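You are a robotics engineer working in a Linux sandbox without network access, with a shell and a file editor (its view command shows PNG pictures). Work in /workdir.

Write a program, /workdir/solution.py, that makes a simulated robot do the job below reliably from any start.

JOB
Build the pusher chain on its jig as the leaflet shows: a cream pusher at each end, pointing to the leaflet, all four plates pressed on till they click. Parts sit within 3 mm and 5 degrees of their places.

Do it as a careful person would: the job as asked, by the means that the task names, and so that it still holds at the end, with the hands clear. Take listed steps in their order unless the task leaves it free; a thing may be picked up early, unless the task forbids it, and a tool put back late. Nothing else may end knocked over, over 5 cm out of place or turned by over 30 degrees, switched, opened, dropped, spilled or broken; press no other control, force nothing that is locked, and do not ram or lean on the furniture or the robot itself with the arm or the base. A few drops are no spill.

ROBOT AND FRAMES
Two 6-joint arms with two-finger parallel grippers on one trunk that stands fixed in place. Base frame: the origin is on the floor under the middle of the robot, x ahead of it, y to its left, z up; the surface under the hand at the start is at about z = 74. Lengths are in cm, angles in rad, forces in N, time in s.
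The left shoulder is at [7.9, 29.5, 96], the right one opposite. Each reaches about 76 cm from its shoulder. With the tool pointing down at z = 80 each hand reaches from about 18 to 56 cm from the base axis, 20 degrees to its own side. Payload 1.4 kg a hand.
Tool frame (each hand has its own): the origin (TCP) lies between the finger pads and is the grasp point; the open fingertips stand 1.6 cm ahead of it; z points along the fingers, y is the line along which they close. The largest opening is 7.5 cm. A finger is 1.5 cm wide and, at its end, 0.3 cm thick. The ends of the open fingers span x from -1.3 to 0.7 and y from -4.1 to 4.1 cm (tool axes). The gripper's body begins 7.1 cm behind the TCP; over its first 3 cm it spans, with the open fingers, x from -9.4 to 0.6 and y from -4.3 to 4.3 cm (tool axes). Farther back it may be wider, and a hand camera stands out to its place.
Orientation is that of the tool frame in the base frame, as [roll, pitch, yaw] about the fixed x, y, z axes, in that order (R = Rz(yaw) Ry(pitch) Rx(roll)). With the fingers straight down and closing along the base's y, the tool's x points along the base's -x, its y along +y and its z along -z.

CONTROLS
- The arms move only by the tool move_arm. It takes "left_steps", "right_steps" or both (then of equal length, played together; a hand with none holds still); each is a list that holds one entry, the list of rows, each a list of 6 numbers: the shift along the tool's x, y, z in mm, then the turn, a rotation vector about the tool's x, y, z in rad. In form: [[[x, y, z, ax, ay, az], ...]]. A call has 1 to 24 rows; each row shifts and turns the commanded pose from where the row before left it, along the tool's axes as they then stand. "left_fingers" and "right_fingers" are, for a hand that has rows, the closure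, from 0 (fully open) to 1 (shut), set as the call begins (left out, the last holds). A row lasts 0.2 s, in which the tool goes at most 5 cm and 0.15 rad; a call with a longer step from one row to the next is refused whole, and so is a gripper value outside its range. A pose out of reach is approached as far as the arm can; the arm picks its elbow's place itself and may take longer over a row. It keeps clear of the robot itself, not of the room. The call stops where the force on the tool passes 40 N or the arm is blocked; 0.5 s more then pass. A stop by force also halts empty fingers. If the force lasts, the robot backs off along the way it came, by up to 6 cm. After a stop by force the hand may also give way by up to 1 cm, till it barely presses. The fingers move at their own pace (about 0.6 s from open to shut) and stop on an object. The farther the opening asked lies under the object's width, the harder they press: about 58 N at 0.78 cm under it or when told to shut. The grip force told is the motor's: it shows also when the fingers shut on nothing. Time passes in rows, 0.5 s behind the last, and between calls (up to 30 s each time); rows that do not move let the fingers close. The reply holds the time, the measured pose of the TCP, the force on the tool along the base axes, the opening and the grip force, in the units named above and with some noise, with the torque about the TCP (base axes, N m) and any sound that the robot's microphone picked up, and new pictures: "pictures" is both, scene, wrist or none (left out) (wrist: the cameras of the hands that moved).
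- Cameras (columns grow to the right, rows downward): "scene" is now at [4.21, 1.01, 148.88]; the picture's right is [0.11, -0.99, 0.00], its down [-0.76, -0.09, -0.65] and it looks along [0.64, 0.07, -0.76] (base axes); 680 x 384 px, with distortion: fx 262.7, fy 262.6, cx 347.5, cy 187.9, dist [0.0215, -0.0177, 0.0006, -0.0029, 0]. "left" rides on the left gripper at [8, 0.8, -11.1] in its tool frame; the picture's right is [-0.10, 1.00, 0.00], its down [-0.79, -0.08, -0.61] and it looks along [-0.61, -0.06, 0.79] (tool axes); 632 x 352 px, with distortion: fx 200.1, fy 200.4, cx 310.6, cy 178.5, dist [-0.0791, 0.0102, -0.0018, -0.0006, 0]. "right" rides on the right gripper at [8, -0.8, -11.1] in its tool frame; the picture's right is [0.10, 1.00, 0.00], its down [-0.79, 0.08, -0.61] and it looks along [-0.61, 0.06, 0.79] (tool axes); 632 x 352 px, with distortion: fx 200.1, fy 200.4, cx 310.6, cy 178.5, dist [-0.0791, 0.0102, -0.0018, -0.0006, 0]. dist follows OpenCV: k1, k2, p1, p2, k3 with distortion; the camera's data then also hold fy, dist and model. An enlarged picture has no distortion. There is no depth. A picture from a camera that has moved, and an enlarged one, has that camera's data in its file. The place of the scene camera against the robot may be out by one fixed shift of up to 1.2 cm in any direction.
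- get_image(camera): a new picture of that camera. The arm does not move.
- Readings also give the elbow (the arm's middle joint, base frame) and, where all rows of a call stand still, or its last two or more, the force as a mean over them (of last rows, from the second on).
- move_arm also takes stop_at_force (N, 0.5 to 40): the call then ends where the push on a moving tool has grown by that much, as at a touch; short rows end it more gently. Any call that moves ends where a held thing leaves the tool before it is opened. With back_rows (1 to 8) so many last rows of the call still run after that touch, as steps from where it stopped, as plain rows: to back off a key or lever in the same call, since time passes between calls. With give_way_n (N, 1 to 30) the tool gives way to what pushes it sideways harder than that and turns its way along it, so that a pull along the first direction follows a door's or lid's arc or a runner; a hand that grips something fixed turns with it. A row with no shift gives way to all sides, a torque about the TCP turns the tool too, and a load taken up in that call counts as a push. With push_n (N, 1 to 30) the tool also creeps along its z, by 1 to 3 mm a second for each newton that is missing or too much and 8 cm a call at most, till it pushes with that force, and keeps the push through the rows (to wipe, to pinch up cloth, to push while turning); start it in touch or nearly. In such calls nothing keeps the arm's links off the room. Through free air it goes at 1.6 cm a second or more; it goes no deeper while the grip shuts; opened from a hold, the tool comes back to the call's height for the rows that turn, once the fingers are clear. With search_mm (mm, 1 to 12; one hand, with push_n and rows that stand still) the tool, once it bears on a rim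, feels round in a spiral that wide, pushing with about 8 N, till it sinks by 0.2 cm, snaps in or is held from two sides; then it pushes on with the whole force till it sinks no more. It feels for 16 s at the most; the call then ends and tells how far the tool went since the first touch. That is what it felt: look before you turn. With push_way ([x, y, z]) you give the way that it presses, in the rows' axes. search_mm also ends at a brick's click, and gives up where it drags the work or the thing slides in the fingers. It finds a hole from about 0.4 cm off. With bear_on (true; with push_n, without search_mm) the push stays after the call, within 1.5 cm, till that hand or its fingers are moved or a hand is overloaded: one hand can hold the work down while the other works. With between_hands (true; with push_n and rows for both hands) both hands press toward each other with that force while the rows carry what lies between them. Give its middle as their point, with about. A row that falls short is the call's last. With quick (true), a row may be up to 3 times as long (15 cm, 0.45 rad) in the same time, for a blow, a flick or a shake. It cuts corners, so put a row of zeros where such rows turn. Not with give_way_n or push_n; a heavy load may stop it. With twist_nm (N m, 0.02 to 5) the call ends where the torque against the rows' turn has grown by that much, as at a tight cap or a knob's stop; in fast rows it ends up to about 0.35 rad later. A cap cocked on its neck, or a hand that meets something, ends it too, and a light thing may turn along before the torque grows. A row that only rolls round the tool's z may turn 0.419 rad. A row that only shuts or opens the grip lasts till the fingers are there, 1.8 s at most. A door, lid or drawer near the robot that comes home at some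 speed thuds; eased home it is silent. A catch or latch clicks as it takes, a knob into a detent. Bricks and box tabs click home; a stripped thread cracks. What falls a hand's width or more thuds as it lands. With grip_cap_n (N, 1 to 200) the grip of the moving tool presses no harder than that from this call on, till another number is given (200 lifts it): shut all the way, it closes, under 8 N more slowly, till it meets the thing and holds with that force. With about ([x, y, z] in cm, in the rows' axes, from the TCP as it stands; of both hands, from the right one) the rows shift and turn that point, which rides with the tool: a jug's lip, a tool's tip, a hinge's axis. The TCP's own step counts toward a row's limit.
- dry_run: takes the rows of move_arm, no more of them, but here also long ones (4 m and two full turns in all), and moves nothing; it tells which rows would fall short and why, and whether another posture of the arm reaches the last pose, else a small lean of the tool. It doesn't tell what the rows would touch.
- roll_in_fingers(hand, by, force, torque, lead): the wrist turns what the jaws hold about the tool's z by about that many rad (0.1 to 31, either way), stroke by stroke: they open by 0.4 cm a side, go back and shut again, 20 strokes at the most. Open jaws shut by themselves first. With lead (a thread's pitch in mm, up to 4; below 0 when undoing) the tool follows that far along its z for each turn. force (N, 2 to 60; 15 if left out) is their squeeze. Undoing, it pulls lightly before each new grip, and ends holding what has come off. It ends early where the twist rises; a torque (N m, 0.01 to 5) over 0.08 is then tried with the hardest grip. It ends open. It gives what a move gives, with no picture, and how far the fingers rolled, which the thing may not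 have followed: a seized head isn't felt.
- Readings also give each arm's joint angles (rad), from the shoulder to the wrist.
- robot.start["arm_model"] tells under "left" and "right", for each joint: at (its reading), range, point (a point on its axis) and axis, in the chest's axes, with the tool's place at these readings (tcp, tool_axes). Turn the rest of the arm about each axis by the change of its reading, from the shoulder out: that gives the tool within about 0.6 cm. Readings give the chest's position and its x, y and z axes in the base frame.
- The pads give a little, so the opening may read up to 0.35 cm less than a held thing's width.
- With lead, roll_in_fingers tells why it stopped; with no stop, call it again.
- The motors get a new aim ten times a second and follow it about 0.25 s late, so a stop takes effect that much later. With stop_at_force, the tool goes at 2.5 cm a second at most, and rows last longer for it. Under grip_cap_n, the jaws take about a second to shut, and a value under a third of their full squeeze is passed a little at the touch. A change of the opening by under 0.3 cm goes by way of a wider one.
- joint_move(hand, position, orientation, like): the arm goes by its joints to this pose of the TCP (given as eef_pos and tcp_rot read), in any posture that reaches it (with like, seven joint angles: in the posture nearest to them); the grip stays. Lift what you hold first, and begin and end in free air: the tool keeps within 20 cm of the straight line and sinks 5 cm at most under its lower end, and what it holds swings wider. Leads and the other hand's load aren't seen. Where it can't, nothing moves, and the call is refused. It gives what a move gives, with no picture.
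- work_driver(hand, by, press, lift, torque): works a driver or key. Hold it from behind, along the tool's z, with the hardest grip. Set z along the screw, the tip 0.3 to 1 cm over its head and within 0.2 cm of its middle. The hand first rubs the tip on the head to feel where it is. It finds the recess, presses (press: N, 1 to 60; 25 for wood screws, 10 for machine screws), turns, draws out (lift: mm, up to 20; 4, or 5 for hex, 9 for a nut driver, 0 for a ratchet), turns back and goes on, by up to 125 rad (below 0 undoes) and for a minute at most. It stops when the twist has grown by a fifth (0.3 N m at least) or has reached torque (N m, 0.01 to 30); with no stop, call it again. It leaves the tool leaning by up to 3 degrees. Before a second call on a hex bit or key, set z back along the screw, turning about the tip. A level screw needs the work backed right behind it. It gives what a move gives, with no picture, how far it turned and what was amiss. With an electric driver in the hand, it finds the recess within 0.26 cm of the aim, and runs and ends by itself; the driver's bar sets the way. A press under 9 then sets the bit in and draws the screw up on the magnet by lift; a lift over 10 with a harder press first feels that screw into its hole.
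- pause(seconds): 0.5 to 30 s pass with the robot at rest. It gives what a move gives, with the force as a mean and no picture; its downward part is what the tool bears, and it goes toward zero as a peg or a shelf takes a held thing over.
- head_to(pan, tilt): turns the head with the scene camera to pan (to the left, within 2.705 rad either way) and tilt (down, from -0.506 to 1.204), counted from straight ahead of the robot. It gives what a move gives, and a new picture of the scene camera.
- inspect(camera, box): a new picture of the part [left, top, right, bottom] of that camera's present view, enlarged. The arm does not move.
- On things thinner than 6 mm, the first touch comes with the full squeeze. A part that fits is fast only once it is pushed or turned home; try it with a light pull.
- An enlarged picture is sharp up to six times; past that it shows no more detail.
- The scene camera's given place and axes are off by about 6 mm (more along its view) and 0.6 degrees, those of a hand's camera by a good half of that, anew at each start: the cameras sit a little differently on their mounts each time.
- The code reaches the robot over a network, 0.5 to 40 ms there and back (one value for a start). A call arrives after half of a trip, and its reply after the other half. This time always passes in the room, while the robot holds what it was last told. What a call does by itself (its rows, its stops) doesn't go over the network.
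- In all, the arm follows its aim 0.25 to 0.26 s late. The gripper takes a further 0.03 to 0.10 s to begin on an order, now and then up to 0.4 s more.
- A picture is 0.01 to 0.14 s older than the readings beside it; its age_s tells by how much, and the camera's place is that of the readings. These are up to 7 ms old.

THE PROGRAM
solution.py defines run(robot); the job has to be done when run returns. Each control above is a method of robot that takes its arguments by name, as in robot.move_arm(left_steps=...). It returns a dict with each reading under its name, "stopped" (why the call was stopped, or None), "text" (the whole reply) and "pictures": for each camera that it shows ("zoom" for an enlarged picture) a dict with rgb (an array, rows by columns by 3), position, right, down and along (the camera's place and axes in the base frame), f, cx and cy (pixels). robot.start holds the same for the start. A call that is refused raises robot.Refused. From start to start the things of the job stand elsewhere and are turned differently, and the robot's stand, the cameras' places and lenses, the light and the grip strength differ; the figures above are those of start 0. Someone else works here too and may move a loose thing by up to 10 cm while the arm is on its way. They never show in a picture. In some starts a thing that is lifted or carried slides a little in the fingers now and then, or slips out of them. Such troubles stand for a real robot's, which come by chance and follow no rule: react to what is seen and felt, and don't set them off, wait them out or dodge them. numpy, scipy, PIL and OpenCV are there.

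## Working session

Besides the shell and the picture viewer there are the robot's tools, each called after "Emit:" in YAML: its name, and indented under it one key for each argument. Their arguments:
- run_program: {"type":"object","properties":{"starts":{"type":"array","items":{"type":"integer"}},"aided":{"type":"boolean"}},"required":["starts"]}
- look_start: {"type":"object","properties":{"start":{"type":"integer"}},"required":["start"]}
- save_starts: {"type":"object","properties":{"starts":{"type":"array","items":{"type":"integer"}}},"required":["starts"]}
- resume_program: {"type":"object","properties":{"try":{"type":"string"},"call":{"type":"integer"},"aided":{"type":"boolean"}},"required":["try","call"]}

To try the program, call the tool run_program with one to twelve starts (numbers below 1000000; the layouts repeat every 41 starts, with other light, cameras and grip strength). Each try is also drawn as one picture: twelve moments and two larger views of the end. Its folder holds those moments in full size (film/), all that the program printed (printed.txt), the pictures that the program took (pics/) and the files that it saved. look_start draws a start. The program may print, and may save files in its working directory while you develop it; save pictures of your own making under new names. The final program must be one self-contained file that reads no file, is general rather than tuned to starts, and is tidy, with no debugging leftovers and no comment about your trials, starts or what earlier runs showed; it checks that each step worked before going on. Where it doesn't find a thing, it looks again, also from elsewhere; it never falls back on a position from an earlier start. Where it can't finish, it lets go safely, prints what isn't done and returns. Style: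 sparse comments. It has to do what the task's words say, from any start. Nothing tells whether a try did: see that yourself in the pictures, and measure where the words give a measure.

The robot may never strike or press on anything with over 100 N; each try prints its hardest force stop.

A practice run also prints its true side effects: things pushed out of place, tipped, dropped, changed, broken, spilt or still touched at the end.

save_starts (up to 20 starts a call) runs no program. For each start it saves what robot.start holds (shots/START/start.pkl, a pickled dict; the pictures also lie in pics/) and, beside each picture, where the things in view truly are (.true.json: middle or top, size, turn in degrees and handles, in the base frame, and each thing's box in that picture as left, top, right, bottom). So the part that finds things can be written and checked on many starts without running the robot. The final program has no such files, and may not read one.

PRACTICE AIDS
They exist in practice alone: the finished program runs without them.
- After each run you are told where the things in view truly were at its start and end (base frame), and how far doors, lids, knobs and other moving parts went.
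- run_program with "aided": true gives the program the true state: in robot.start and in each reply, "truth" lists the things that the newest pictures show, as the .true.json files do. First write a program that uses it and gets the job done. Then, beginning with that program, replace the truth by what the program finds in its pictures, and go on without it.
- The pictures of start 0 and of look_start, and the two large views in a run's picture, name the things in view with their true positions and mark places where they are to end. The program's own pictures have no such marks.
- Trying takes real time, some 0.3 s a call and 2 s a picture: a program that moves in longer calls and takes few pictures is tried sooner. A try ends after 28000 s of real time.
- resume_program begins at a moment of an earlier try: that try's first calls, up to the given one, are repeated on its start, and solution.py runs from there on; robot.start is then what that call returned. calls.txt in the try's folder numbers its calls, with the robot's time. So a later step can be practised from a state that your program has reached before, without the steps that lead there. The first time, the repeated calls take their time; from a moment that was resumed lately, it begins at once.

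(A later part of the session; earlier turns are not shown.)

```bash
cd /workdir; cat src/h_arm.py src/i_grasp.py src/j_scene.py
```

```text
# ---------------------------------------------------------------- driving an arm

OPEN = 7.5
DEAD_BAND = np.array([0.0052, 0.011, 0.003, 0.002, 0.003, 0.003])
STIFFNESS = np.array([80, 80, 80, 10, 10, 10]) * 100  # N cm per rad


class Setback(Exception):
    """A step did not work out."""


def twice(look):
    """Gives a look that ends in a setback a second chance."""
    @functools.wraps(look)
    def again(*args):
        with contextlib.suppress(Setback):
            return look(*args)
        print("   AGAIN", look.__name__)  #DBG
        return look(*args)
    return again


class Arm:
    """One arm. T is where its tool truly is, goal where it should be; the command leads the goal by lead."""

    def __init__(self, robot, side):
        self.robot, self.side, self.cal = robot, side, Calibration(side)
        self.frame = View(robot.start["pictures"][side])
        self.q, self.play, self.drag, self.lead = np.zeros((4, 6))
        self.snaps, self.grip = 0, None
        self.note(robot.start)
        self.play, self.aim = np.zeros(6), self.q
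        self.goal, self.parked = self.T, False

    @property
    def T(self):
        return self.cal.hand(self.q, self.play)

    def note(self, reply):
        angles = Rotation.from_euler("xyz", reply[self.side + "_tcp_rot"]).as_matrix()
        q = joints_for(self.side, pose(reply[self.side + "_eef_pos"], angles))
        self.play = np.clip(self.play + (q - self.q) / np.maximum(BACKLASH, 1e-3), -1, 1)
        self.q, self.gap = q, reply[self.side + "_finger_gap"]
        self.snaps += sum(word in str(reply.get("heard")) for word in ("snap", "click"))
        self.force = np.array(reply.get(self.side + "_mean force", reply[self.side + "_wrist_force"]))  #DBG
        if reply.get("heard"): print("   HEARD", reply["heard"])  #DBG

    def call(self, control, **arguments):
        try:
            reply = control(**arguments)
        except self.robot.Refused as refusal:
            raise Setback(f"the robot refused a call: {refusal}")
        if self.side + "_eef_pos" in reply:
            self.note(reply)
        return reply

    def send(self, aims, still=0, opening=None):
        """Plays the commanded joint angles as rows; a stop raises Setback."""
        rows, before, last = [], self.q - BACKLASH * self.play, self.aim
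        for aim in aims:
            step = inv(forward(self.side, last)) @ forward(self.side, aim)
            pieces = int(max(np.linalg.norm(step[:3, 3]) / 4.0, np.linalg.norm(rotvec(step[:3, :3])) / 0.12)) + 1
            poses = [forward(self.side, q) for q in np.linspace(last, aim, pieces + 1)]
            for A, B in zip(poses, poses[1:]):
                step = inv(A) @ B
                rows.append([*map(float, step[:3, 3] * 10), *map(float, rotvec(step[:3, :3]))])
            last = aim
        rows += [[0.0] * 6] * still
        fingers = {} if opening is None else {self.side + "_fingers": float(np.clip(1 - opening / OPEN, 0, 1))}
        self.parked = False
        for i in range(0, len(rows), 24):
            reply = self.call(self.robot.move_arm, **{self.side + "_steps": [rows[i:i + 24]]}, **fingers)
            if reply["stopped"] or "out of reach" in reply["text"] or "would meet" in reply["text"]:
                self.aim, self.goal, self.lead, self.drag = self.q, self.T, np.zeros(6), np.zeros(6)
                print("STOP", reply["stopped"], self.q, [l[-110:] for l in reply["text"].splitlines() if "reach" in l])  #DBG
                raise Setback(f"the {self.side} arm fell short: {reply['stopped'] or 'out of reach'}")
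        went = self.q - BACKLASH * self.play - before
        self.drag = np.where(np.abs(went) > 0.006, np.sign(went), self.drag + (last - self.aim - went) / DEAD_BAND).clip(-1, 1)
        self.aim = last

    def follow(self, path, still=0, opening=None):
        """Moves along joint angles, taking up the dead band of each joint that turns back."""
        aims, last, drag = [], self.aim, self.drag
        for q in path:
            step = q + self.lead - last
            way = np.sign(step) * (np.abs(step) > 0.0012)
            self.lead = self.lead + way * np.maximum(0.7 - way * drag, 0) * DEAD_BAND
            drag = (drag + (q + self.lead - last) / DEAD_BAND).clip(-1, 1)
            last = q + self.lead
            aims.append(last)
        self.send(aims, still, opening)

    def glide(self, goal, pace=1.5, still=0, opening=None):
        """A straight line to the goal, at so many cm a row."""
        start, twist = self.goal, twist_between(self.goal, goal)
        n = int(max(np.linalg.norm(twist[:3]) / pace, np.linalg.norm(twist[3:]) / 0.08)) + 1
        path = [self.cal.joints(moved(start, twist * (k + 1) / n)) for k in range(n)]
        if leeway(np.array(path)).min() < -0.01:
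            raise Setback(f"the {self.side} arm cannot reach that")
        self.goal = goal
        self.follow(path, still, opening)

    def servo(self, across=0.05, height=0.15, turn=0.6 * DEG, tries=8):
        """Works the tool toward its goal."""
        for _ in range(tries):
            miss = twist_between(self.T, self.goal)
            over = np.r_[[np.linalg.norm(miss[:2]) > across] * 2, abs(miss[2]) > height, np.abs(miss[3:]) > turn]
            if not over.any():
                break
            step = (miss * np.where(over, 0.75, 0.25)).clip(-1, 1)
            self.lead = self.lead + self.cal.joints(moved(self.goal, step)) - self.cal.joints(self.goal)
            self.follow([self.cal.joints(self.goal)])
        print("   servo", _, twist_between(self.T, self.goal) * [10, 10, 10, 57, 57, 57])  #DBG

    def trim(self, point, across, tries=36):
        """Brings a point that rides on the tool right over its goal, by the wrist's finer steps alone."""
        for k in range(tries):
            miss = twist_between(self.T, self.goal, apply(self.T, point))[[0, 1, 5]]
            if np.abs(miss * (1, 1, 3)).max() < across + 0.001 * k:
                break
            X, points, axes = chain(self.side, self.q)
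            slopes = np.c_[np.cross(axes, apply(X, point) - points)[:, :2], axes[:, 2]][3:].T
            step = np.linalg.solve(slopes, miss).clip(-0.012, 0.012)
            matters = np.abs(step) * np.linalg.norm(slopes * [[1], [1], [3]], axis=0) > 0.6 * across
            self.lead = self.lead + np.r_[0, 0, 0, 0.7 * step * matters]
            self.follow([self.cal.joints(self.goal)])
        print("   trim", k, miss * [10, 10, 57])  #DBG

    def bear_down(self, force):
        """Adds so many newtons to the push of the fingertips, by the joints' spring, so that they do not slide."""
        X, points, axes = chain(self.side, self.q)
        self.lead = self.lead - force * np.cross(axes, apply(X, (0, 0, TIP)) - points)[:, 2] / STIFFNESS
        self.send(np.linspace(self.aim, self.cal.joints(self.goal) + self.lead, 4)[1:], 2)

    def fingers(self, opening):
        self.send([], 4, opening)

    def route(self, goal, terrain, load):
        """Joint angles from here to the goal, no higher over the terrain than is needed."""
        start = self.goal
        ends = self.cal.joints(start), self.cal.joints(goal)
        n = int(max(distance(start, goal) / 2.0, np.abs(ends[1] - ends[0]).max() / 0.06)) + 2
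        poses = np.array([self.cal.hand(q) for q in np.linspace(*ends, n + 1)])
        poses[:, 2, 3] = np.linspace(start[2, 3], goal[2, 3], n + 1)
        lift = np.maximum(terrain.depth(poses, np.r_[finger_points(round(self.gap, 1)), load], 1.5) + 1.3,
                          terrain.depth(poses, BULK, 2.0) + 1.5).clip(0)
        apart = np.abs(np.arange(n + 1) - np.arange(n + 1)[:, None])
        lift = (lift - np.maximum(apart - 1, 0) * 0.8).max(1)
        lifted = [raised(X, h) for X, h in zip(poses, lift)]
        rise = [raised(start, h) for h in np.arange(1.5, lift[0], 1.5)]
        fall = [raised(goal, h) for h in np.arange(0, lift[-1], 1.5)][::-1]
        return np.array([self.cal.joints(X) for X in rise + lifted + fall]).clip(LOWEST + 0.02, HIGHEST - 0.02)

    def travel(self, goal, terrain, load=np.zeros((0, 3)), opening=None):
        path = self.route(goal, terrain, load)
        self.goal, self.lead = goal, self.drag * DEAD_BAND
        self.follow(path, 1, opening)
        if np.abs(self.aim - self.q).max() > 0.045:
            self.aim = self.q + self.drag * DEAD_BAND
            self.lead = self.aim - self.cal.joints(goal)

    def camera(self, values=None):
        return self.cal.hand(self.q, self.play, values) @ self.cal.lens(values)

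    def look(self, point=None, half=None):
        """A picture: the whole view, or so many cm to either side of a point."""
        if point is None:
            picture = self.call(self.robot.get_image, camera=self.side)["pictures"][self.side]
        else:
            self.frame.X = self.camera()
            wide = min(half * self.frame.scale(point) / self.frame.size[0], 0.5) * self.frame.size
            middle = self.frame.project(point)[0].clip(wide, self.frame.size - wide)
            box = [int(v) for v in (*(middle - wide), *(middle + wide))]
            picture = self.call(self.robot.inspect, camera=self.side, box=box)["pictures"]["zoom"]
        view = View(picture, self.camera())
        view.blockers = [(gripper(round(self.gap, 1)), inv(self.cal.lens()))]
        return view


# ---------------------------------------------------------------- choosing grasps

PITCHES = np.arange(-45, 31, 7.5) * DEG
SLACK = 1.0
MIDDLE = {PIN: (0, 0, 0.8), INNER: (0, 0, 0.9), PLAIN: (0, 0, 0.15), PUSHER: (0, 1.1, 0.4)}


def hold(point, closing, pitch, depth):
    """The tool's pose whose pads are centred on the point, with the fingertips' lowest corner at the depth."""
    R = tool(closing, pitch)
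    levels = np.linspace(TIP, -2, 73)
    edges = [np.c_[x, 0 * levels, levels] @ R.T for x in (finger_section(levels, 0)[2], 0 * levels + TIP_FRONT)]
    lowest = min(e[0, 2] for e in edges)
    tip = np.linspace(edges[0][0], edges[1][0], 25)
    sides = [np.r_[tip[::way], e] if e[0, 2] > lowest + 1e-6 else e for e, way in zip(edges, (-1, 1))]
    middle = np.mean([[np.interp(lowest + point[2] - depth, s[:, 2], s[:, i]) for i in (0, 1)] for s in sides], 0)
    return pose([point[0] - middle[0], point[1] - middle[1], depth - lowest], R)


class Grasp:
    """The tool's pose G in a held part's frame. A skewed grasp starts from another pose and swings the part round."""

    def __init__(self, G, width, risk, pivot, skew):
        self.G, self.width, self.risk = G, width, risk
        self.start = moved(G, np.r_[0, 0, 0, UP * skew], np.array(pivot))
        self.span = round(width / np.cos(skew) + 1.9 * abs(np.tan(skew)), 2)


@functools.cache
def grasps_of(kind):
    along, across = 90 * DEG, 0.0
    ways = {
        PIN: [((0, 0, 1.3), along, 0.65, 4.38, 0, 0)]
        + [((x, 0, 1.3), a * DEG, 0.65, 0.78, 1.2, 0) for x in (-HALF, HALF) for a in range(0, 180, 20)],
        INNER: [((0, 0, 1.4), along, 0.55, 5.4, 0.4, 0)]
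        + [((x, 0, 1.4), across, 0.45, 1.8, 0.5 * abs(x) + abs(skew) / 10, skew * DEG)
           for x in (0, -1.5, 1.5) for skew in (0, -20, 20, -40, 40)],
        PLAIN: [((x, 0, max(d, -0.05) + 0.17), closing, d, width, risk + 0.3 * abs(x) + extra, 0)
                for x, closing, width, risk in ((0, across, 1.8, 0), (-1, across, 1.8, 0), (1, across, 1.8, 0), (0, along, 5.4, 0.8))
                for d, extra in ((-0.15, 0), (0, 0.15), (0.1, 1.5))]
        + [((0, 0, 0.17), across, 0, 1.8, 4, skew * DEG) for skew in (-30, 30)],
        PUSHER: [((0, y, 0.9), along, 0.48, 1.2, 0.2 * abs(y - 1.9), 0) for y in (0.6, 1.9, 3.2, 4.5)]
        + [((0, 3.8, 0.9), along, 0.48, 1.2, 4, skew * DEG) for skew in (-30, 30)],
    }[kind]
    found = []
    for (point, closing, depth, width, risk, skew), pitch, turn in itertools.product(ways, PITCHES, (0, np.pi)):
        G = hold(point, closing + turn, pitch, depth)
        if SHAPES[kind].gap(apply(G, finger_points(width + SLACK))).min() > 0.12 and (not skew or pitch < -25 * DEG):
            lean = (pitch / (30 * DEG)) ** 2 * (0.7 if pitch < 0 else 0.3) * (1.7 if kind in (PLAIN, INNER) else 1)
            found.append(Grasp(G, width, risk + lean, point, skew))
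    return np.array(found)


def reach_cost(arm, poses):
    """Rises as the poses, or those 5 cm above them, come near the arm's limits or its own shoulder."""
    above = poses.copy()
    above[..., 2, 3] += 5
    q = np.stack([arm.cal.rough_joints(poses), arm.cal.rough_joints(above)])
    room = np.minimum(leeway(q), (q[..., 2] - 0.58) * 0.6).min(0)
    lens = (poses @ (10.4, 0, -12.5, 1))[..., :2]
    column = np.linalg.norm(lens - shoulder(arm.side)[:2], axis=-1)
    cost = 0.8 * (1 - room / 0.25).clip(0) ** 2 + 30 * (0.05 - room).clip(0)
    cost += 0.25 * (15 - column).clip(0) + 2 * (q[0, ..., 2] - 2.45).clip(0)
    return np.where((leeway(q).min(0) > 0.05) & (column > 9.5), cost, np.inf)


def room_cost(terrain, poses, widths):
    """Rises as the open fingers come near anything; infinite where the hand does not fit."""
    cost = np.where(terrain.depth(poses, BULK, 1.0) > -0.7, np.inf, 0.0)
    for width in np.unique(widths):
        these = np.flatnonzero((widths == width) & np.isfinite(cost))
        shut = terrain.depth(poses[these], finger_points(width), 0.1)
        depths = [terrain.depth(poses[these], finger_points(width + SLACK), grow) for grow in (0.1, 0.3, 0.5)]
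        cost[these] += np.where((shut > 0.09) | (depths[0] > 0.22), np.inf, 0)
        cost[these] += 6 * (depths[0] - 0.07).clip(0) + 1.2 * (depths[1] > 0.2) + 0.3 * (depths[2] > 0.2)
    return cost


def grasp_costs(arm, poses, widths, terrain):
    cost = reach_cost(arm, poses)
    able = np.flatnonzero(np.isfinite(cost))
    cost[able] += room_cost(terrain, poses[able], widths[able])
    return cost


def backward(T):
    """The way out of a grasp: as near to straight up as the pads allow."""
    return unit(UP - T[:3, 1] * T[2, 1])


# ---------------------------------------------------------------- the bench as the scene camera sees it

SWEEP_HEIGHT = TABLE + 0.5
LEAST_SCORE = {PUSHER: 0.6, INNER: 0.4, PIN: 0.48, PLAIN: 0.58}
MIDRIFF = [(x, y, PLATE) for x in np.linspace(-1.1, 1.1, 12) for y in np.linspace(-0.5, 0.5, 5)]
FACES = {PIN: np.array(MIDRIFF), PLAIN: np.array(MIDRIFF), INNER: np.add(MIDRIFF, (0, 0, INNER_TOP - PLATE)),
         PUSHER: np.array([(x, y, BAR_TOP) for x in (-0.25, 0.25) for y in (1, 1.4, 3, 3.7, 4.4, 5.1, 5.8)])}


class Part:
    def __init__(self, kind, X, cov, score=0.0):
        self.kind, self.shape, self.X, self.cov, self.score = kind, SHAPES[kind], X, cov, score
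        self.seat, self.twin, self.failures, self.checked = None, None, 0, False

    @property
    def middle(self):
        return apply(self.X, MIDDLE[self.kind])

    def overlaps(self, other):
        """Whether the two would fill much the same room."""
        points = apply(inv(other.X) @ self.X, surface_points(self.kind))
        above = np.clip(points[:, 2], 0.05, 0.25)
        return (other.shape.gap(np.c_[points[:, :2], above]) < 0.45).mean() > 0.55


def echoes(kind, X, eye, known):
    """Whether a part at X would be one of the known ones over again, at another distance from the eye."""
    ray = (eye - X[:3, 3]) / (eye[2] - X[2, 3])
    return any(p.kind == kind and Part(kind, shifted(X, ray * (p.X[2, 3] - X[2, 3])), None).overlaps(p) for p in known)


def things(parts):
    return [(p.shape, p.X) for p in parts]


def rough_jig(view):
    box, cell = (15, 85, -50, 50), 0.4
    stances = [pose(R=rz(yaw * DEG)) for yaw in range(-120, -59, 3)]
    guesses = sweep(view, direction_maps(view, box, TABLE, cell), box, TABLE, cell, FIXTURE, stances, 3)
    return max((fit(FIXTURE, X, [view], spread(0.8, 0.8, 0.8, 2)) for _, X in guesses), key=lambda f: f.score)


def table_maps(view, jig):
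    """Where the table top is, and the heights of the table with the leaflet that leans on it."""
    step = 5
    x, y = np.meshgrid(*(CORNER[i] + np.arange(0, CELLS[i], step) * CELL for i in (0, 1)), indexing="ij")
    points = np.stack([x, y, np.full(x.shape, TABLE)], -1)
    colour = view.sample(view.project(points.reshape(-1, 3)).reshape(*x.shape, 2))
    hue = colour / (colour.sum(2, keepdims=True) + 1)
    across, behind, _ = np.moveaxis(apply(inv(jig), points), -1, 0)
    usual = np.median(hue[(np.abs(across) > 24) & (np.abs(across) < 40) & (np.abs(behind + 7) < 10)], axis=0)
    foreign = np.linalg.norm(hue - usual, axis=2) > 0.55 * np.linalg.norm(usual - 1 / 3)
    foreign &= ~((np.abs(across - 1.8) < 20) & (behind > RACK[2] - 1) & (behind < 8.5))
    large = cv2.morphologyEx(foreign.astype(np.uint8), cv2.MORPH_OPEN, np.ones((9, 15)))
    run = (large * (behind > 4) * (np.abs(across) < 48)).cumsum(0) * step * CELL
    heights = cv2.dilate(TABLE + np.where(run > 0, 2.5 + 1.9 * run, 0).clip(max=28), np.ones((1, 5)))
    return (np.kron(a, np.ones((step, step))) for a in (1.0 - large, heights))


def rest(kind, X, eye, terrain):
    """Slides a pose along the line of sight until the part lies on the terrain."""
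    ray = (eye - X[:3, 3]) / (eye[2] - X[2, 3])
    heights = np.arange(-0.7, 5, 0.1)
    poses = np.array([shifted(X, ray * h) for h in heights])
    return poses[np.argmax(terrain.depth(poses, surface_points(kind), -0.2) < 0.05)]


def face_share(view, kind, X, others=()):
    """How much of a part's top face has one even colour of the right kind."""
    points = apply(X, FACES[kind])
    points = points[view.shows(points, [(SHAPES[kind], raised(X, -0.1)), *others])]
    if len(points) < len(FACES[kind]) / 5:
        return 0.7
    colour = view.sample(view.project(points)[None])[0]
    light = colour.sum(1) + 1
    hue = colour / light[:, None]
    right = hue[:, 2] > np.maximum(hue[:, 0] + 0.09, hue[:, 1] + 0.07) if kind == INNER else np.linalg.norm(hue - 1 / 3, axis=1) < 0.085
    return (right & (np.abs(np.log(light / np.median(light))) < 0.25)).mean()


def likeness(view, kind, found, others, lenience):
    """A fit's score, less for a wrong face and for long edges that match without the ends."""
    face = face_share(view, kind, found.X, others) + lenience * (0.35 if kind == PLAIN else 1)
    return found.score * min(face, 1) * min(found.ends + 0.6, 1)


def mirrored(X, eye):
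    """The other lean of a plate that looks the same from the eye."""
    top = apply(X, (0, 0, PLATE))
    ray = unit(eye - top)
    R = (np.eye(3) - 2 * np.outer(ray, ray)) @ X[:3, :3] * (1, 1, -1)
    return pose(top - R[:, 2] * PLATE, R)


def hanging(kind, X, terrain):
    """The gap under the higher half of a leaning part."""
    points = apply(X, surface_points(kind))
    upper = points[(points - apply(X, MIDDLE[kind]))[:, :2] @ X[:2, 2] <= 0]
    return max((upper[:, 2] - terrain.under(upper, 0.3)).min(), 0)


def candidates(view, maps, box, kind, terrain, table, others):
    """Places in the box where a part of this kind fits the picture."""
    eye, flat, tried = view.X[:3, 3], kind in (PLAIN, PUSHER), 0
    for worth, X in sweep(view, maps, box, SWEEP_HEIGHT, 0.2, SHAPES[kind], stances_of(kind), 60):
        if worth < 0.27 or tried > 6 or not table[tuple(Terrain.cells(X[:3, 3]))] or face_share(view, kind, X) < 0.45:
            continue
        tried += 1
        found = fit(SHAPES[kind], rest(kind, X, eye, terrain), [view], spread(0.25, 0.3, 7 if flat else 1.5, 4), others)
        if found.share > 0.5 and unit(eye - found.X[:3, 3]) @ found.X[:3, 2] > 0.25:
            score = likeness(view, kind, found, others, 0.3) * min(found.share + 0.2, 1)
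            part = Part(kind, rest(kind, found.X, eye, terrain), spread(0.6, 0.4, 7 if flat else 2, 4), score)
            part.dbg = found.score, found.ends, face_share(view, kind, found.X, others), found.share  #DBG
            if kind == PLAIN and tilt_of(mirrored(found.X, eye)) < 65 * DEG:
                part.twin = rest(kind, mirrored(found.X, eye), eye, terrain)
            yield part


def recognise(tiles, terrain, table, jig, known, mishaps):
    """Adds the best matches in the (view, box) tiles to the known parts; those that led to mishaps rank lower."""
    parts, terrain = list(known), Terrain(terrain.heights, things(p for p in known if p.seat))
    maps = [direction_maps(view, box, SWEEP_HEIGHT, 0.2) for view, box in tiles]
    for kind, count in COUNT.items():
        if sum(p.kind == kind for p in parts) == count:
            continue
        others = [(FIXTURE, jig)] + things(p for p in parts if p.kind == PUSHER and kind in (INNER, PIN))
        found = [p for (view, box), m in zip(tiles, maps) for p in candidates(view, m, box, kind, terrain, table, others)
                 if not echoes(kind, p.X, view.X[:3, 3], known)]
        for part in found:
            part.failures = sum(m.kind == kind and part.overlaps(m) for m in mishaps)
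            part.score *= 0.9 ** part.failures
        hidden = sum(p.kind == INNER and p.seat is not None for p in known) == COUNT[INNER]
        for part in sorted(found, key=lambda p: -p.score):
            room = not any(part.overlaps(p) for p in parts if not (hidden and p.kind == PIN))
            if room and part.score > LEAST_SCORE[kind] and sum(p.kind == kind for p in parts) < count:
                parts.append(part)
        print("  ", kind, np.round([p.score for p in parts if p.kind == kind], 2), "next", round(max([p.score for p in found if not any(p.overlaps(q) for q in parts)], default=0), 2), end="")  #DBG
    print()  #DBG
    for part in parts:
        if part.twin is not None and part not in known:
            under = Terrain(terrain.heights, things(p for p in parts if p is not part))
            if hanging(PLAIN, part.X, under) > hanging(PLAIN, part.twin, under) + 0.2:
                part.X, part.twin = part.twin, part.X
    return parts
```

```bash
cd /workdir; cat src/k_bench.py src/l_plan.py
```

```text
# ---------------------------------------------------------------- what is known of the bench

SEEN_TILT = 0.56 * DEG


class Bench:
    """The jig, the table and the parts. The jig is the anchor: both arms are calibrated against it."""

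    def __init__(self, robot):
        self.robot, self.parts, self.mishaps, self.rise, self.searches = robot, [], [], 0.0, 0
        self.arms = [Arm(robot, side) for side in SIDES]
        self.jig, self.ground, self.uncalibrated = None, Terrain(np.full(CELLS, TABLE)), list(self.arms)

    def prepare(self):
        """Finds the jig and calibrates the arms, as far as that has not been done."""
        if self.jig is None:
            self.find_jig()
        if self.uncalibrated:
            self.survey()
        while self.uncalibrated:
            self.calibrate(self.uncalibrated[0])
            self.uncalibrated.pop(0)

    def blame(self, part, why):
        self.mishaps.append(copy.copy(part))
        raise Setback(why)

    def terrain(self, without=None):
        return Terrain(self.ground.heights, things(p for p in self.parts if p is not without))

    def others(self, without=None):
        return [(FIXTURE, self.jig)] + things(p for p in self.parts if p is not without)

    def loose(self):
        return [p for p in self.parts if not p.seat]

    def neighbours(self, part):
        return [p for p in self.loose() if p is not part and np.linalg.norm(p.middle - part.middle) < 7.5]

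    def lacks(self, kind):
        return sum(p.kind == kind for p in self.parts) < COUNT[kind]

    def park(self, but=None):
        for arm in self.arms:
            if arm is not but and not arm.parked:
                s = -SIDES[arm.side]
                arm.travel(pose([13.5, 50 * s, 96], tool(70 * DEG * s, -15 * DEG)), self.terrain())
                arm.parked = True

    def scene(self, box=None):
        """The scene camera's whole view, or its view of a box on the table."""
        if box is None:
            picture = self.robot.get_image(camera="scene")["pictures"]["scene"]
        else:
            uv = self.whole.project([(x, y, TABLE + 1) for x in box[:2] for y in box[2:]]).clip(0, self.whole.size)
            picture = self.robot.inspect(camera="scene", box=[int(v) for v in (*uv.min(0), *uv.max(0))])["pictures"]["zoom"]
        view = View(picture)
        view.X = raised(view.X, self.rise)
        return view

    def find_jig(self):
        self.park()
        for pan, tilt in ((0, 1.05), (0, 0.9), (0.3, 1.0), (-0.3, 1.0)):
            self.whole = View(self.robot.head_to(pan=pan, tilt=tilt)["pictures"]["scene"])
            rough = rough_jig(self.whole)
            x, y = rough.X[:2, 3]
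            found = best_fit(3, 0.7, FIXTURE, rough.X, [self.scene((x - 21, x + 9, y - 23, y + 19))], spread(0.4, 0.6, 0.6, 0.6))
            if found.score > 0.5:
                self.jig, self.rise = pose([*found.X[:2, 3], TABLE], rz(yaw_of(found.X))), TABLE - found.X[2, 3]
                self.whole.X = raised(self.whole.X, self.rise)
                table, heights = table_maps(self.whole, self.jig)
                self.table, self.ground = Terrain(table), Terrain(heights, [(FIXTURE, self.jig)])
                self.ground.stamp(TRUNK, np.eye(4))
                return
        raise Setback("the jig is nowhere to be seen")

    def survey(self):
        """Finds all loose parts anew with the scene camera."""
        self.park()
        x, y = self.jig[:2, 3]
        boxes = [(x + a, x + b, y + c, y + d) for a, b in ((-27, -4), (-11, 12)) for c, d in ((-30, 2), (-6, 26))]
        boxes += [(x + a, x + b, y + c, y + d) for a, b in ((-27, 2), (-5, 26)) for c, d in ((-61, -23), (19, 57))]
        boxes += [(x + 5, x + 26, y - 30, y + 26)]
        tiles = [(self.scene(box), box) for box in boxes]
        seated = [p for p in self.parts if p.seat]
        self.parts = recognise(tiles, self.ground, self.table.heights, self.jig, seated, self.mishaps)
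        for part in self.parts[len(seated):]:
            part.cov = part.cov + spread(0.012 * distance(part.X, self.jig), 0, 0, 0)
        report_parts(self)  #DBG

    def hover(self, place):
        """Brings a hand's camera to where it sees the place, and returns that arm, if one can get there."""
        arm = self.arms[int(place[1] < 0)]
        for station in self.stations(arm, place[None], 1):
            self.park(but=arm)
            arm.travel(station, self.terrain(), opening=OPEN)
            return arm

    def search(self, kind):
        """Looks over the table with the hands' cameras until no part of this kind is missing."""
        self.searches += 1
        places = [self.jig[:3, 3] + (x, y, 0) for x in (-20, -6, 8, 22) for y in range(-48, 49, 16)]
        for place in sorted(places, key=lambda p: np.linalg.norm(p - self.jig[:3, 3] + (8, 0, 0))):
            arm = self.lacks(kind) and self.hover(place)
            if arm:
                tile = arm.look(place, 20), (place[0] - 10, place[0] + 10, place[1] - 11, place[1] + 11)
                self.parts = recognise([tile], self.ground, self.table.heights, self.jig, self.parts, self.mishaps)

    def stations(self, arm, targets, count):
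        """Poses from which the hand's camera sees the targets, each as unlike the others as can be."""
        terrain, s, poses = self.terrain(), -SIDES[arm.side], []
        for target in targets[RNG.integers(len(targets), size=1500)]:
            R = tool(s * RNG.uniform(-110, 110) * DEG, RNG.uniform(-30, 20) * DEG, RNG.uniform(-10, 10) * DEG)
            sight = R @ arm.cal.mount[:3, 2] + RNG.uniform(-0.25, 0.25, 3)
            height = RNG.uniform(10, 15) + (R @ arm.cal.mount[:3, 3])[2]
            poses.append(pose(target + sight * height / min(sight[2], -0.5) - R @ arm.cal.mount[:3, 3], R))
        poses = np.array(poses)
        poses = poses[(reach_cost(arm, poses) < 0.6) & (poses[:, 0, 3] > 27) & (terrain.depth(poses, np.r_[BULK, finger_points(OPEN)], 3.0) < -4)]
        if not len(poses):
            return poses
        q = arm.cal.rough_joints(poses) * (2, 2, 2, 2, 2, 1)
        chosen = [np.argmin(np.linalg.norm(q - q.mean(0), axis=1))]
        while len(chosen) < count:
            chosen.append(np.argmax(np.linalg.norm(q[:, None] - q[chosen], axis=2).min(1)))
        return poses[chosen]

    def calibrate(self, arm):
        self.park(but=arm)
        terrain, s = self.terrain(), -SIDES[arm.side]
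        for opening, y in ((2.2, 32), (OPEN, 32), (2.2, 40)):
            arm.travel(pose([self.jig[0, 3] - 15, y * s, 90], tool(0)), terrain, opening=opening)
            view = arm.look(apply(arm.T, (0, 0, -0.5)), 4 + opening / 2.5)
            view.X, view.blockers = arm.cal.lens(), []
            arm.cal.learn(own_fingers(round(arm.gap, 2)), np.eye(4), view, arm.cal.lens, UP * TIP, spread(0.02, 0.04, 0.6, 0.6), 0.55)
        seen, learnt = moved(self.jig, np.r_[0, 0, 0, 0, SEEN_TILT, 0]), 0
        for station in self.stations(arm, apply(self.jig, [(-8 * s, -3, 1), (0, -3, 1)]), 14):
            try:
                arm.travel(station, terrain)
            except Setback:
                continue
            learnt += arm.cal.learn(FIXTURE, seen, arm.look(), arm.camera, seen[:3, 3], VIEW_NOISE, 0.4, things(self.parts))
            arm.goal = arm.T
            if learnt == 8:
                break
        if learnt < 4:
            raise Setback(f"the {arm.side} hand's camera does not make out the jig")

    def locate(self, arm, part):
        """Refines a loose part's pose with the hand's camera, and tells whether it is there."""
        view = arm.look(part.middle, 7 if part.kind == PUSHER or part.cov[0, 0] > 0.1 else 5.5)
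        others = [(shape, raised(X, -0.25)) for shape, X in self.others(part)]
        fits = [best_fit(3, 0.75, part.shape, X, [view], part.cov, others, part.middle, rounds=3)
                for X in (part.X, part.twin) if X is not None]
        found = max(fits, key=lambda f: f.score * min(f.share + 0.5, 1))
        log(f"locate {part.kind} {np.array([f.score for f in fits])} ends {found.ends:.2f} face {face_share(view, part.kind, found.X, others):.2f} share {found.share:.2f} tilt {tilt_of(found.X) / DEG:.1f} z {found.X[2, 3]:.2f} d {twist_between(part.X, found.X) * [10, 10, 10, 57, 57, 57]}", view, [(part.shape, found.X)])  #DBG
        if likeness(view, part.kind, found, others, 0.8) < LEAST_SCORE[part.kind] or found.share < 0.25:
            return part.checked and found.share < 0.45
        if echoes(part.kind, found.X, view.X[:3, 3], [p for p in self.parts if p.seat]):
            return False
        part.cov = np.linalg.inv(np.linalg.inv(part.cov) + found.info / 25) + spread(0.13, 0.13, 0.5, 0.5)
        part.X, part.twin, part.checked = found.X, None, True
        return True

    def confirm(self, arm, part):
        if not (self.locate(arm, part) or self.locate(arm, part)):
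            self.blame(part, f"one {part.kind} is not where it was seen")

    def check_neighbours(self, arm, part):
        for other in self.neighbours(part):
            self.locate(arm, other)


# ---------------------------------------------------------------- planning a transfer

DETOUR = 1.5
LINK = np.array([(-HALF, 0, 0), (HALF, 0, 0)])


class Move:
    """An arm takes a part by a grasp and sets it down at the pose X, a seat or a free spot, for the sake of the part goal."""

    def __init__(self, part, cost=np.inf, arm=None, grasp=None, X=None, seat=None):
        self.part, self.cost, self.arm, self.grasp, self.X, self.seat = part, cost, arm, grasp, X, seat
        self.goal = part

    @property
    def start(self):
        return self.part.X @ self.grasp.start


def behind(x, y):
    return (x > BASE[0] - 2) & (x < BASE[1] + 2) & (y > BASE[3])


def free_spots(bench, kind, terrain, count):
    """Level places for a part on the table or the rack, with the cost of lying near the table's edge."""
    n = 8000
    poses = np.tile(bench.jig, (n, 1, 1))
    poses[:, :3, :3] = Rotation.from_rotvec(np.outer(RNG.integers(24, size=n) * 15 * DEG, UP)).as_matrix()
    poses[:, :2, 3] += np.c_[RNG.uniform(-24, 6, n), RNG.normal(0, 25, n)]
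    points = surface_points(kind)[::2] @ poses[:, :3, :3].swapaxes(1, 2) + poses[:, None, :3, 3]
    high, low = terrain.under(points, 1.0).max(1), terrain.under(points, -0.5).min(1)
    poses[:, 2, 3] = low
    level = (high - low < 0.03) & (low < TABLE + 0.7) & (bench.table.under(points, -2.0).min(1) > 0)
    chosen = np.flatnonzero(level & ~behind(*apply(inv(bench.jig), points).T[:2]).any(0))[:count]
    return poses[chosen], 0.6 * (1 - bench.table.under(points[chosen], -5.0).min(1))


def covered(part, terrain):
    points = apply(part.X, surface_points(part.kind))
    return (terrain.under(points, -0.1) > points[:, 2] + 0.5).mean()


def plan(bench, part, seats):
    """The cheapest next move of a part toward one of the seats; with no seats, to any free spot."""
    grasps, terrain = grasps_of(part.kind), bench.terrain(part)
    G, width, risk, start, span = (np.array([getattr(g, name) for g in grasps]) for name in ("G", "width", "risk", "start", "span"))
    doubt = 20 * max(covered(part, terrain) - 0.05, 0) + part.failures
    whims = np.random.default_rng(part.failures).random((2, len(G))) * min(part.failures, 3)
    take, give, best = {}, {}, Move(part)
    for arm, whim in zip(bench.arms, whims):
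        take[arm] = risk + grasp_costs(arm, part.X @ start, span, terrain) + doubt + whim
        give[arm] = np.full(len(G), np.inf)
        for seat in seats:
            for turn in seat.turns:
                X = bench.jig @ seat.pose(seat.release, turn)
                cost = grasp_costs(arm, X @ G, width, terrain) + risk
                give[arm] = np.minimum(give[arm], cost)
                g = np.argmin(take[arm] + cost)
                if take[arm][g] + cost[g] < best.cost:
                    best = Move(part, take[arm][g] + cost[g], arm, grasps[g], X, seat)
    least = min(t.min() for t in take.values())
    if best.cost <= least + DETOUR or least == np.inf:
        return best
    spots, edge = free_spots(bench, part.kind, terrain, 400)
    edge += 0.01 * np.linalg.norm(spots[:, :2, 3] - (part.X[:2, 3] + bench.jig[:2, 3]) / 2, axis=1)

    def leg(costs, at, exact):
        """For each spot, the least cost over arms and grasps, and which arm and grasp have it."""
        table = np.full((len(at), len(bench.arms), len(G)), np.inf)
        for a, arm in enumerate(bench.arms):
            some = np.argsort(costs[arm])[:min(np.isfinite(costs[arm]).sum(), 60)]
            table[:, a, some] = costs[arm][some] + (
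                grasp_costs(arm, at[0] @ G[some], width[some], terrain) if exact else reach_cost(arm, at[:, None] @ G[some]))
        table = table.reshape(len(at), -1)
        return table.min(1), table.argmin(1)

    def both(at, exact):
        first, which = leg(take, at, exact)
        second = leg({arm: give[arm] + risk for arm in give}, at, exact)[0].clip(max=30) if seats else 0
        return first + second + DETOUR, which

    bound = both(spots, False)[0] + edge if len(spots) else []
    for i in np.argsort(bound)[:40]:
        if bound[i] >= best.cost:
            break
        cost, which = both(spots[i:i + 1], True)
        a, g = divmod(which[0], len(G))
        if cost[0] + edge[i] < best.cost:
            best = Move(part, cost[0] + edge[i], bench.arms[a], grasps[g], spots[i])
    return best


def best_move(bench, part, seats):
    """The part's own next move, or that of a neighbour which is better taken out of its way first."""
    best = plan(bench, part, seats)
    for other in bench.neighbours(part) if best.cost > 2 * DETOUR else ():
        without = copy.copy(bench)
        without.parts = [p for p in bench.parts if p is not other]
        then = plan(without, part, seats).cost + 1
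        if then + DETOUR < best.cost:
            move = plan(bench, other, ())
            move.cost, move.goal = move.cost + then, part
            best = min(best, move, key=lambda m: m.cost)
    return best


class Seat:
    """A place in the chain, in the jig's frame. A part coming down may first touch at entry and is let go at release."""

    def __init__(self, kind, x, z, entry, release):
        self.kind, self.x, self.z, self.entry, self.release = kind, x, z, entry, release
        self.turns = (0,) if kind == PUSHER else (0, np.pi)

    def pose(self, z=None, turn=0):
        return pose([self.x, 0, self.z if z is None else z], rz(turn))

    def misfit(self, jig, X):
        """How far a part at X lies beside this seat, and how far its highest edge lies above it."""
        D = inv(jig @ self.pose()) @ X
        ends = [apply(D @ pose(R=rz(turn)), LINK) - LINK for turn in self.turns]
        aside = min(np.linalg.norm(miss[:, :2], axis=1).max() for miss in ends)
        return aside, apply(D, lift_to(stadium(HALF, RADIUS, 2), 0))[:, 2].max()

    def takes(self, jig, X):
        """Whether a part at X is in this seat, or for a plate, on its pins and ready to be pressed."""
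        aside, proud = self.misfit(jig, X)
        most = {PIN: (0.2, 0.2), INNER: (0.4, 0.55)}.get(self.kind, (0.4, 0.9))
        return aside < most[0] and -0.5 < proud < most[1]


PIN_SEATS = [Seat(PIN, x, FLOOR, FRAME, FLOOR) for x in POCKETS]
INNER_SEATS = [Seat(INNER, x + PITCH, FLOOR + PLATE, FLOOR + PIN_TOP, FLOOR + PLATE) for x in POCKETS]
PLAIN_SEATS = [Seat(PLAIN, x, FLOOR + SHOULDER, FLOOR + PIN_TOP, FLOOR + 2.42) for x in POCKETS[1:3]]
PUSHER_SEATS = [Seat(PUSHER, x, FLOOR + SHOULDER, FLOOR + PIN_TOP, FLOOR + 2.42) for x in POCKETS[::3]]
STAGES = PIN_SEATS, INNER_SEATS, PLAIN_SEATS, PUSHER_SEATS


def astray(bench, part):
    """Whether a part lies on the jig, or behind it, where the growing chain would bar the hand."""
    x, y, _ = apply(inv(bench.jig) @ part.X, surface_points(part.kind)).T
    return (((x > BASE[0] - 0.5) & (x < BASE[1] + 0.5) & (y > BASE[2] + 0.5)) | behind(x, y)).any()
```

```bash
cd /workdir; cat src/m_work.py src/n_job.py; cat xlib.py
```

```text
# ---------------------------------------------------------------- picking and placing

class Grip:
    """A part in a hand; H is its pose in the tool's frame."""

    SLACK = np.diag(np.square([0.25, 0.05, 0.2, 2 * DEG, 5 * DEG, 2 * DEG]))

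    def __init__(self, move):
        self.arm, self.part, self.width, self.H = move.arm, move.part, move.grasp.width, inv(move.grasp.G)
        self.origin = move.start @ self.H
        self.slack = self.SLACK * (np.diag([1, 1, 1, 1, 1, 9]) if self.width < 1 else 1)

    @property
    def X(self):
        return self.arm.T @ self.H

    def tool_for(self, X):
        return X @ inv(self.H)

    @twice
    def check(self):
        self.measure(self.arm.look(apply(self.X, MIDDLE[self.part.kind]), 7))

    def measure(self, view):
        """Finds how the part sits in the fingers, where it may have slid."""
        arm, part = self.arm, self.part
        if not self.width - 0.5 < arm.gap < self.width + 0.3:
            raise Setback(f"the {part.kind} is not rightly between the fingers")
        found, R = Fit(self.X), np.kron(np.eye(2), arm.T[:3, :3])
        for slack in (self.slack, self.slack * 8):
            if found.score < 0.7:
                again = best_fit(3, 0.7, part.shape, self.X, [view], R @ slack @ R.T, pivot=arm.T[:3, 3], rounds=3)
                found = again if again.score > found.score + 0.05 else found
        log(f"in hand {found.score:.2f} share {found.share:.2f} gap {arm.gap} d {twist_between(self.H, inv(arm.T) @ found.X, np.zeros(3)) * [10, 10, 10, 57, 57, 57]}", view, [(part.shape, found.X)])  #DBG
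        if found.score < 0.5:
            raise Setback(f"the {part.kind} does not sit in the fingers as it should")
        self.H = inv(arm.T) @ found.X

    def carry(self, X, terrain):
        self.arm.travel(self.tool_for(X), terrain, apply(self.H, surface_points(self.part.kind)))

    def lower(self, X):
        self.arm.glide(self.tool_for(raised(X, 0.5)), 0.5)
        self.arm.servo(0.15, 0.2)
        self.arm.glide(self.tool_for(raised(X, -0.3)), 0.3, 1)

    def let_go(self, X):
        arm = self.arm
        arm.fingers(self.width + SLACK)
        arm.grip, self.part.X, self.part.cov = None, X, spread(0.25, 0.2, 3, 3)
        arm.glide(shifted(self.tool_for(X), backward(arm.goal) * 3.5), 0.7, 1)


def approach(bench, move, seats):
    """Brings a hand over a part, and plans anew from what the hand's camera sees of it and its neighbours."""
    wanted, seen = move.goal, []
    while move.cost < np.inf:
        bench.park(but=move.arm)
        move.arm.travel(shifted(move.start, backward(move.start) * 4.5), bench.terrain(), opening=move.grasp.span + SLACK)
        if move.part in seen:
            return move
        seen.append(move.part)
        bench.confirm(move.arm, move.part)
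        bench.check_neighbours(move.arm, move.part)
        move = best_move(bench, wanted, seats)
    bench.blame(wanted, f"no hand can get at one {wanted.kind}")


def pick(bench, move):
    arm, part, back = move.arm, move.part, backward(move.start)
    arm.servo(0.15, 0.4)
    arm.glide(shifted(move.start, back * 1.8))
    arm.servo(0.1, 0.3)
    bench.confirm(arm, part)
    T = move.start
    arm.glide(shifted(T, back * 0.7), 0.5)
    arm.servo(0.08, 0.2)
    touches = bench.terrain(part).depth(T, finger_points(move.grasp.span + SLACK), -0.1) > -0.05
    arm.glide(raised(T, -0.1 if touches else 0), 0.4)
    arm.servo(0.08, 0.08, tries=5)
    miss = arm.T[:3, 3] - T[:3, 3]
    if part.failures < 2 and (miss[2] > (0.28 if part.kind == PLAIN else 0.45) or np.linalg.norm(miss[:2]) > 0.35):
        log(f"blocked {miss * 10}")  #DBG
        bench.blame(part, f"the fingers do not get round the {part.kind}")
    arm.grip = grip = Grip(move)
    arm.fingers(0)
    log(f"shut gap {arm.gap} for {grip.width} touches {touches} miss {twist_between(T, arm.T) * [10, 10, 10, 57, 57, 57]} F {arm.force}")  #DBG
    arm.glide(shifted(T, back * 2.5), 0.6, 1)
    grip.check()
    return grip


def set_down(bench, grip, X):
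    grip.carry(raised(X, 2.0), bench.terrain(grip.part))
    grip.arm.servo(0.2, 0.4)
    grip.check()
    grip.lower(X)
    grip.let_go(X)


def site_shape(bench):
    shape = Shape(0.15)
    shape.add(FIXTURE, np.eye(4))
    for part in bench.parts:
        if part.seat:
            shape.add(part.shape, part.seat.pose(), thin=3)
    return shape


def sight_jig(bench, view, jig, seat, slack, part, X):
    """The jig's pose as this arm sees it near the seat, with the part at X in the way."""
    pivot, shape = apply(jig, (seat.x, 0, FLOOR + 1)), site_shape(bench)
    others = [(part.shape, X), *things(p for p in bench.loose() if p is not part)]
    found = best_fit(3, 0.65, shape, jig, [view], slack, others, pivot)
    log(f"jig {found.score:.2f} n {found.count} d {twist_between(jig, found.X, pivot) * [10, 10, 10, 57, 57, 57]}", view, [(shape, found.X)], others)  #DBG
    if found.score < 0.35:
        raise Setback("the hand's camera does not make out the jig")
    return found.X


@twice
def sight_both(bench, grip, seat, jig, slack):
    view = grip.arm.look(apply(jig, (seat.x, 0, seat.entry)), 10)
    grip.measure(view)
    return sight_jig(bench, view, jig, seat, slack, grip.part, grip.X)


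def line_up(bench, grip, seat, turn, jig):
    """Holds the part just over its seat, and returns the jig's pose as the arm sees it there."""
    arm = grip.arm
    for height, slack in ((2.2, spread(0.25, 0.25, 0.3, 0.4)), (0.6, spread(0.08, 0.08, 0.15, 0.2))):
        arm.glide(grip.tool_for(jig @ seat.pose(seat.entry + height, turn)), 0.6)
        arm.servo(0.15, 0.2)
        jig = sight_both(bench, grip, seat, jig, slack)
    arm.glide(grip.tool_for(jig @ seat.pose(seat.entry + 0.17, turn)), 0.3)
    for _ in range(3):
        arm.servo(0.15, 0.12)
        arm.trim(grip.H[:3, 3], 0.016 if seat.kind == PIN else 0.028)
        if grip.X[2, 3] - TABLE < seat.entry + 0.5:
            break
    return jig


def slide_down(grip, seat, turn, jig):
    """Works an inner link past the shoulders of its pins, bearing on them lightly, and tells whether it is down."""
    def lower(z, nudge=(0, 0, 0)):
        grip.arm.glide(grip.tool_for(shifted(jig, nudge) @ seat.pose(z, turn)), 0.35)
        state(grip, jig, seat, turn, f"down {z - seat.z:.2f}")  #DBG
        return seat.misfit(jig, grip.X)

    for k, depth in enumerate(np.r_[np.arange(-0.3, 0.4, 0.2), np.arange(0.5, 1.45, 0.1)]):
        aside, proud = lower(FLOOR + SHOULDER - depth, rz(2.4 * k) @ (0.07 * (depth > 0.55), 0, 0))
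        if aside > 0.35 or proud < 1.4:
            break
        grip.arm.trim(grip.H[:3, 3], 0.025, 5)
    if aside > 0.35 or proud > 1.65:
        return False
    if lower(seat.z - 0.1)[1] > 0.3:
        lower(seat.z - 0.6)
    return lower(seat.z - 0.1)[1] < 0.8


def insert(bench, grip, seat, X):
    """Lets the part go into its seat; returns the jig's pose as the arm sees it."""
    arm, jig, turn = grip.arm, bench.jig, 0 if (inv(bench.jig) @ X)[0, 0] > 0 else np.pi
    grip.carry(jig @ seat.pose(seat.entry + 2.2, turn), bench.terrain(grip.part))
    for _ in range(4):
        jig = line_up(bench, grip, seat, turn, jig)
        state(grip, jig, seat, turn, "over")  #DBG
        if slide_down(grip, seat, turn, jig) if seat.kind == INNER else seat.misfit(jig, grip.X)[0] < 0.1 or arm.snaps:
            grip.let_go(jig @ seat.pose(seat.release, turn))
            return jig
    raise Setback(f"the {seat.kind} does not go into its place")


@twice
def examine(bench, arm, part, seat, jig):
    """Finds a part that has been let go at its seat; returns how well it matches, and the jig's pose as the arm sees it."""
    view = arm.look(apply(jig, (seat.x, 0, seat.entry)), 9)
    jig = sight_jig(bench, view, jig, seat, spread(0.1, 0.1, 0.15, 0.2), part, part.X)
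    others, slack = [(site_shape(bench), raised(jig, -0.15))], spread(0.15, 0.2, {PIN: 4, INNER: 0.7}.get(part.kind, 2), 2)
    found = best_fit(3, 0.75, part.shape, part.X, [view], slack, others, part.middle, rounds=3)
    D = inv(jig @ seat.pose()) @ found.X  #DBG
    log(f"examine {found.score:.2f} {D[:3, 3] * 10} rot {rotvec(D[:3, :3] @ rz(0 if D[0, 0] > 0 else np.pi)) / DEG}", view, [(part.shape, found.X)], others)  #DBG
    if found.score < 0.35:
        raise Setback(f"the {part.kind} is not where it was let go")
    part.X = found.X
    return found.score, jig


def pressing_pose(bench, arm, part, seat):
    """The shut fingertips' pose on top of a plate, in the jig's frame."""
    top, terrain = BAR_TOP if part.kind == PUSHER else PLATE, bench.terrain(part)
    ways = list(itertools.product(np.arange(4) * 90 * DEG, PITCHES))
    local = seat.pose(seat.release) @ np.array([hold((0, 0, top), closing, pitch, top) for closing, pitch in ways])
    poses = bench.jig @ local
    cost = reach_cost(arm, poses) + [(pitch / 0.5) ** 2 for _, pitch in ways]
    cost[(terrain.depth(poses, BULK, 1.0) > -0.7) | (terrain.depth(poses, finger_points(0.0), 0.2) > -0.1)] = np.inf
    if cost.min() == np.inf:
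        raise Setback(f"the fingertips cannot get at the {part.kind}")
    log(f"press {np.array(ways[np.argmin(cost)]) / DEG}")  #DBG
    return local[np.argmin(cost)]


def press(bench, arm, part, seat, jig):
    """Presses a plate with the shut fingertips, ever harder, until it has clicked."""
    local = pressing_pose(bench, arm, part, seat)
    arm.travel(raised(jig @ local, 2.5), bench.terrain(), opening=0)
    arm.servo(0.2, 0.3)
    score, jig = examine(bench, arm, part, seat, jig)
    if score > 0.7 and not seat.takes(jig, part.X):
        return
    T = jig @ local
    arm.glide(raised(T, 0.4), 0.5)
    arm.servo(0.08, 0.15)
    arm.glide(raised(T, -0.4), 0.3, 1)
    lead = arm.lead
    for force in range(4, 25, 4):
        if T[2, 3] - arm.T[2, 3] > 0.6 + 0.02 * force:
            break
        arm.bear_down(4)
        log(f"   force {force} off {jig[:3, :3].T @ (arm.T[:3, 3] - T[:3, 3]) * 10} F {arm.force} snaps {arm.snaps}")  #DBG
        if arm.snaps and force >= 8:
            break
    arm.lead = lead
    arm.glide(raised(T, 0.5), 0.3)
    arm.glide(raised(T, 3.5), 1.0, 1)
    if not arm.snaps:
        bench.blame(part, f"the {part.kind} has not clicked")


def seat_part(bench, arm, part, seat, X):
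    """Puts a part in its seat, unless it lies there already, and makes sure that it is home."""
    home, arm.snaps = False, 0
    try:
        jig = insert(bench, arm.grip, seat, X) if arm.grip else bench.jig
        if part.kind in (PIN, INNER):
            jig = examine(bench, arm, part, seat, jig)[1]
            home = seat.takes(jig, part.X)
        elif not arm.snaps:
            press(bench, arm, part, seat, jig)
    finally:
        if home or (arm.snaps and part.kind in (PLAIN, PUSHER)):
            part.seat, part.X = seat, bench.jig @ seat.pose()
        else:
            log("NOT SEATED")  #DBG
            part.failures += 1


# ---------------------------------------------------------------- the job

MOST_STEPS, MOST_SETBACKS, MOST_SEARCHES = 70, 14, 2


def open_seats(bench, stage):
    return [seat for seat in stage if not any(p.seat is seat for p in bench.parts)]


def choose(bench, seats):
    """The next move and the seats that it leads to. Whatever lies on or behind the jig goes first."""
    kind = seats[0].kind
    strays = [p for p in bench.loose() if astray(bench, p)]
    if len(strays) == 1 and strays[0].kind == kind:
        options = [(strays, seats)]
    else:
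        options = [([p for p in strays if p.failures < 4], ())]
    for parts, goal in options + [([p for p in bench.loose() if p.kind == kind], seats)]:
        move = min((best_move(bench, p, goal) for p in parts), key=lambda m: m.cost, default=None)
        if move and move.cost < np.inf:
            return move, goal
    for part in bench.loose():
        arm = part.kind == kind and not part.checked and bench.hover(part.middle)
        if arm:
            bench.confirm(arm, part)
            bench.check_neighbours(arm, part)
            return choose(bench, seats)
    if bench.lacks(kind) and bench.searches < MOST_SEARCHES:
        bench.search(kind)
        if not bench.lacks(kind):
            return choose(bench, seats)
    raise Setback(f"no {kind} is to be found within reach")


def step(bench, seats):
    move = approach(bench, *choose(bench, seats))
    part = move.part
    log(f"== {part.kind} {part.X[:2, 3]} {move.arm.side} w{move.grasp.width}/{move.grasp.span} pitch {np.arccos(min(1, -move.start[2, 2])) / DEG:.0f} to {move.seat.x if move.seat else move.X[:3, 3]} cost {move.cost:.1f}")  #DBG
    for seat in seats:
        if seat.kind == part.kind and seat.takes(bench.jig, part.X) and part.failures < 2:
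            return seat_part(bench, move.arm, part, seat, part.X)
    grip = pick(bench, move)
    if move.seat:
        seat_part(bench, move.arm, part, move.seat, move.X)
    else:
        set_down(bench, grip, move.X)


def free_hands(bench):
    """Puts back whatever a hand still holds, and lifts the hands off the work."""
    for arm in bench.arms:
        grip, arm.grip = arm.grip, None
        if grip:
            bench.mishaps.append(Part(grip.part.kind, grip.origin, None))
            if arm.gap > 0.15 and not grip.part.seat:
                with contextlib.suppress(Setback):
                    grip.carry(raised(grip.origin, 2.0), bench.terrain(grip.part))
                    grip.lower(grip.origin)
            arm.fingers(arm.gap + SLACK + 0.3)
        if not arm.parked:
            with contextlib.suppress(Setback):
                arm.glide(raised(arm.goal, 4), 0.8)


def build(bench):
    setbacks, surveyed = 0, None
    for _ in range(MOST_STEPS):
        stage = next((s for s in STAGES if open_seats(bench, s)), None)
        if stage is None or setbacks > MOST_SETBACKS:
            return
        try:
            if surveyed is not stage:
                free_hands(bench)
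                bench.prepare()
                bench.survey()
                surveyed = stage
            step(bench, open_seats(bench, stage))
        except Setback as setback:
            print("Setback:", setback)
            setbacks, surveyed = setbacks + 1, None


def run(robot):
    bench = Bench(robot)
    try:
        build(bench)
    finally:
        for _ in range(3):
            with contextlib.suppress(Setback):
                free_hands(bench)
                bench.park()
    missing = [f"{seat.kind} {stage.index(seat) + 1}" for stage in STAGES for seat in open_seats(bench, stage)]
    print("Not done: " + ", ".join(missing) if missing else "The chain is built, and all four plates have clicked.")
import os
LOGN=[0];TRUTH={}
def draw(view,items,others=()):
    im=view.rgb[:,:,::-1].copy()
    for shape,X in items:
        rows=shape.visible(apply(inv(X),view.X[:3,3]));P=apply(X,rows[:,:3]);P=P[view.shows(P,others)]
        for u in view.project(P): cv2.circle(im,tuple(np.rint(u*8).astype(int)),6,(0,0,255),-1,cv2.LINE_AA,3)
    return im
def log(msg,view=None,items=(),others=()):
    if view is not None:
        LOGN[0]+=1;msg=f'[{LOGN[0]}] '+msg;cv2.imwrite(f'v{LOGN[0]:03d}.jpg',draw(view,items,others))
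    open('log.txt','a').write(msg+'\n')
def print(*a,**k):
    log(' '.join(str(x) for x in a))
def report_parts(b):
    for p in b.parts:
        if not p.seat: log(f'  part {p.kind} {p.X[:3,3]} tilt {tilt_of(p.X)/DEG:.0f} score {p.score:.2f}')
np.set_printoptions(precision=2)
def state(grip,jig,seat,turn,tag):
    D=inv(jig@seat.pose(None,0))@grip.X@pose(R=rz(turn));a=grip.arm
    log(f'  {tag}: at {D[:3,3]*10} rot {rotvec(D[:3,:3])/DEG} F {a.force} gap {a.gap}')
_run=run
def run(robot):
    try:_run(robot)
    except Exception:
        import traceback;log('CRASH '+traceback.format_exc());raise
```

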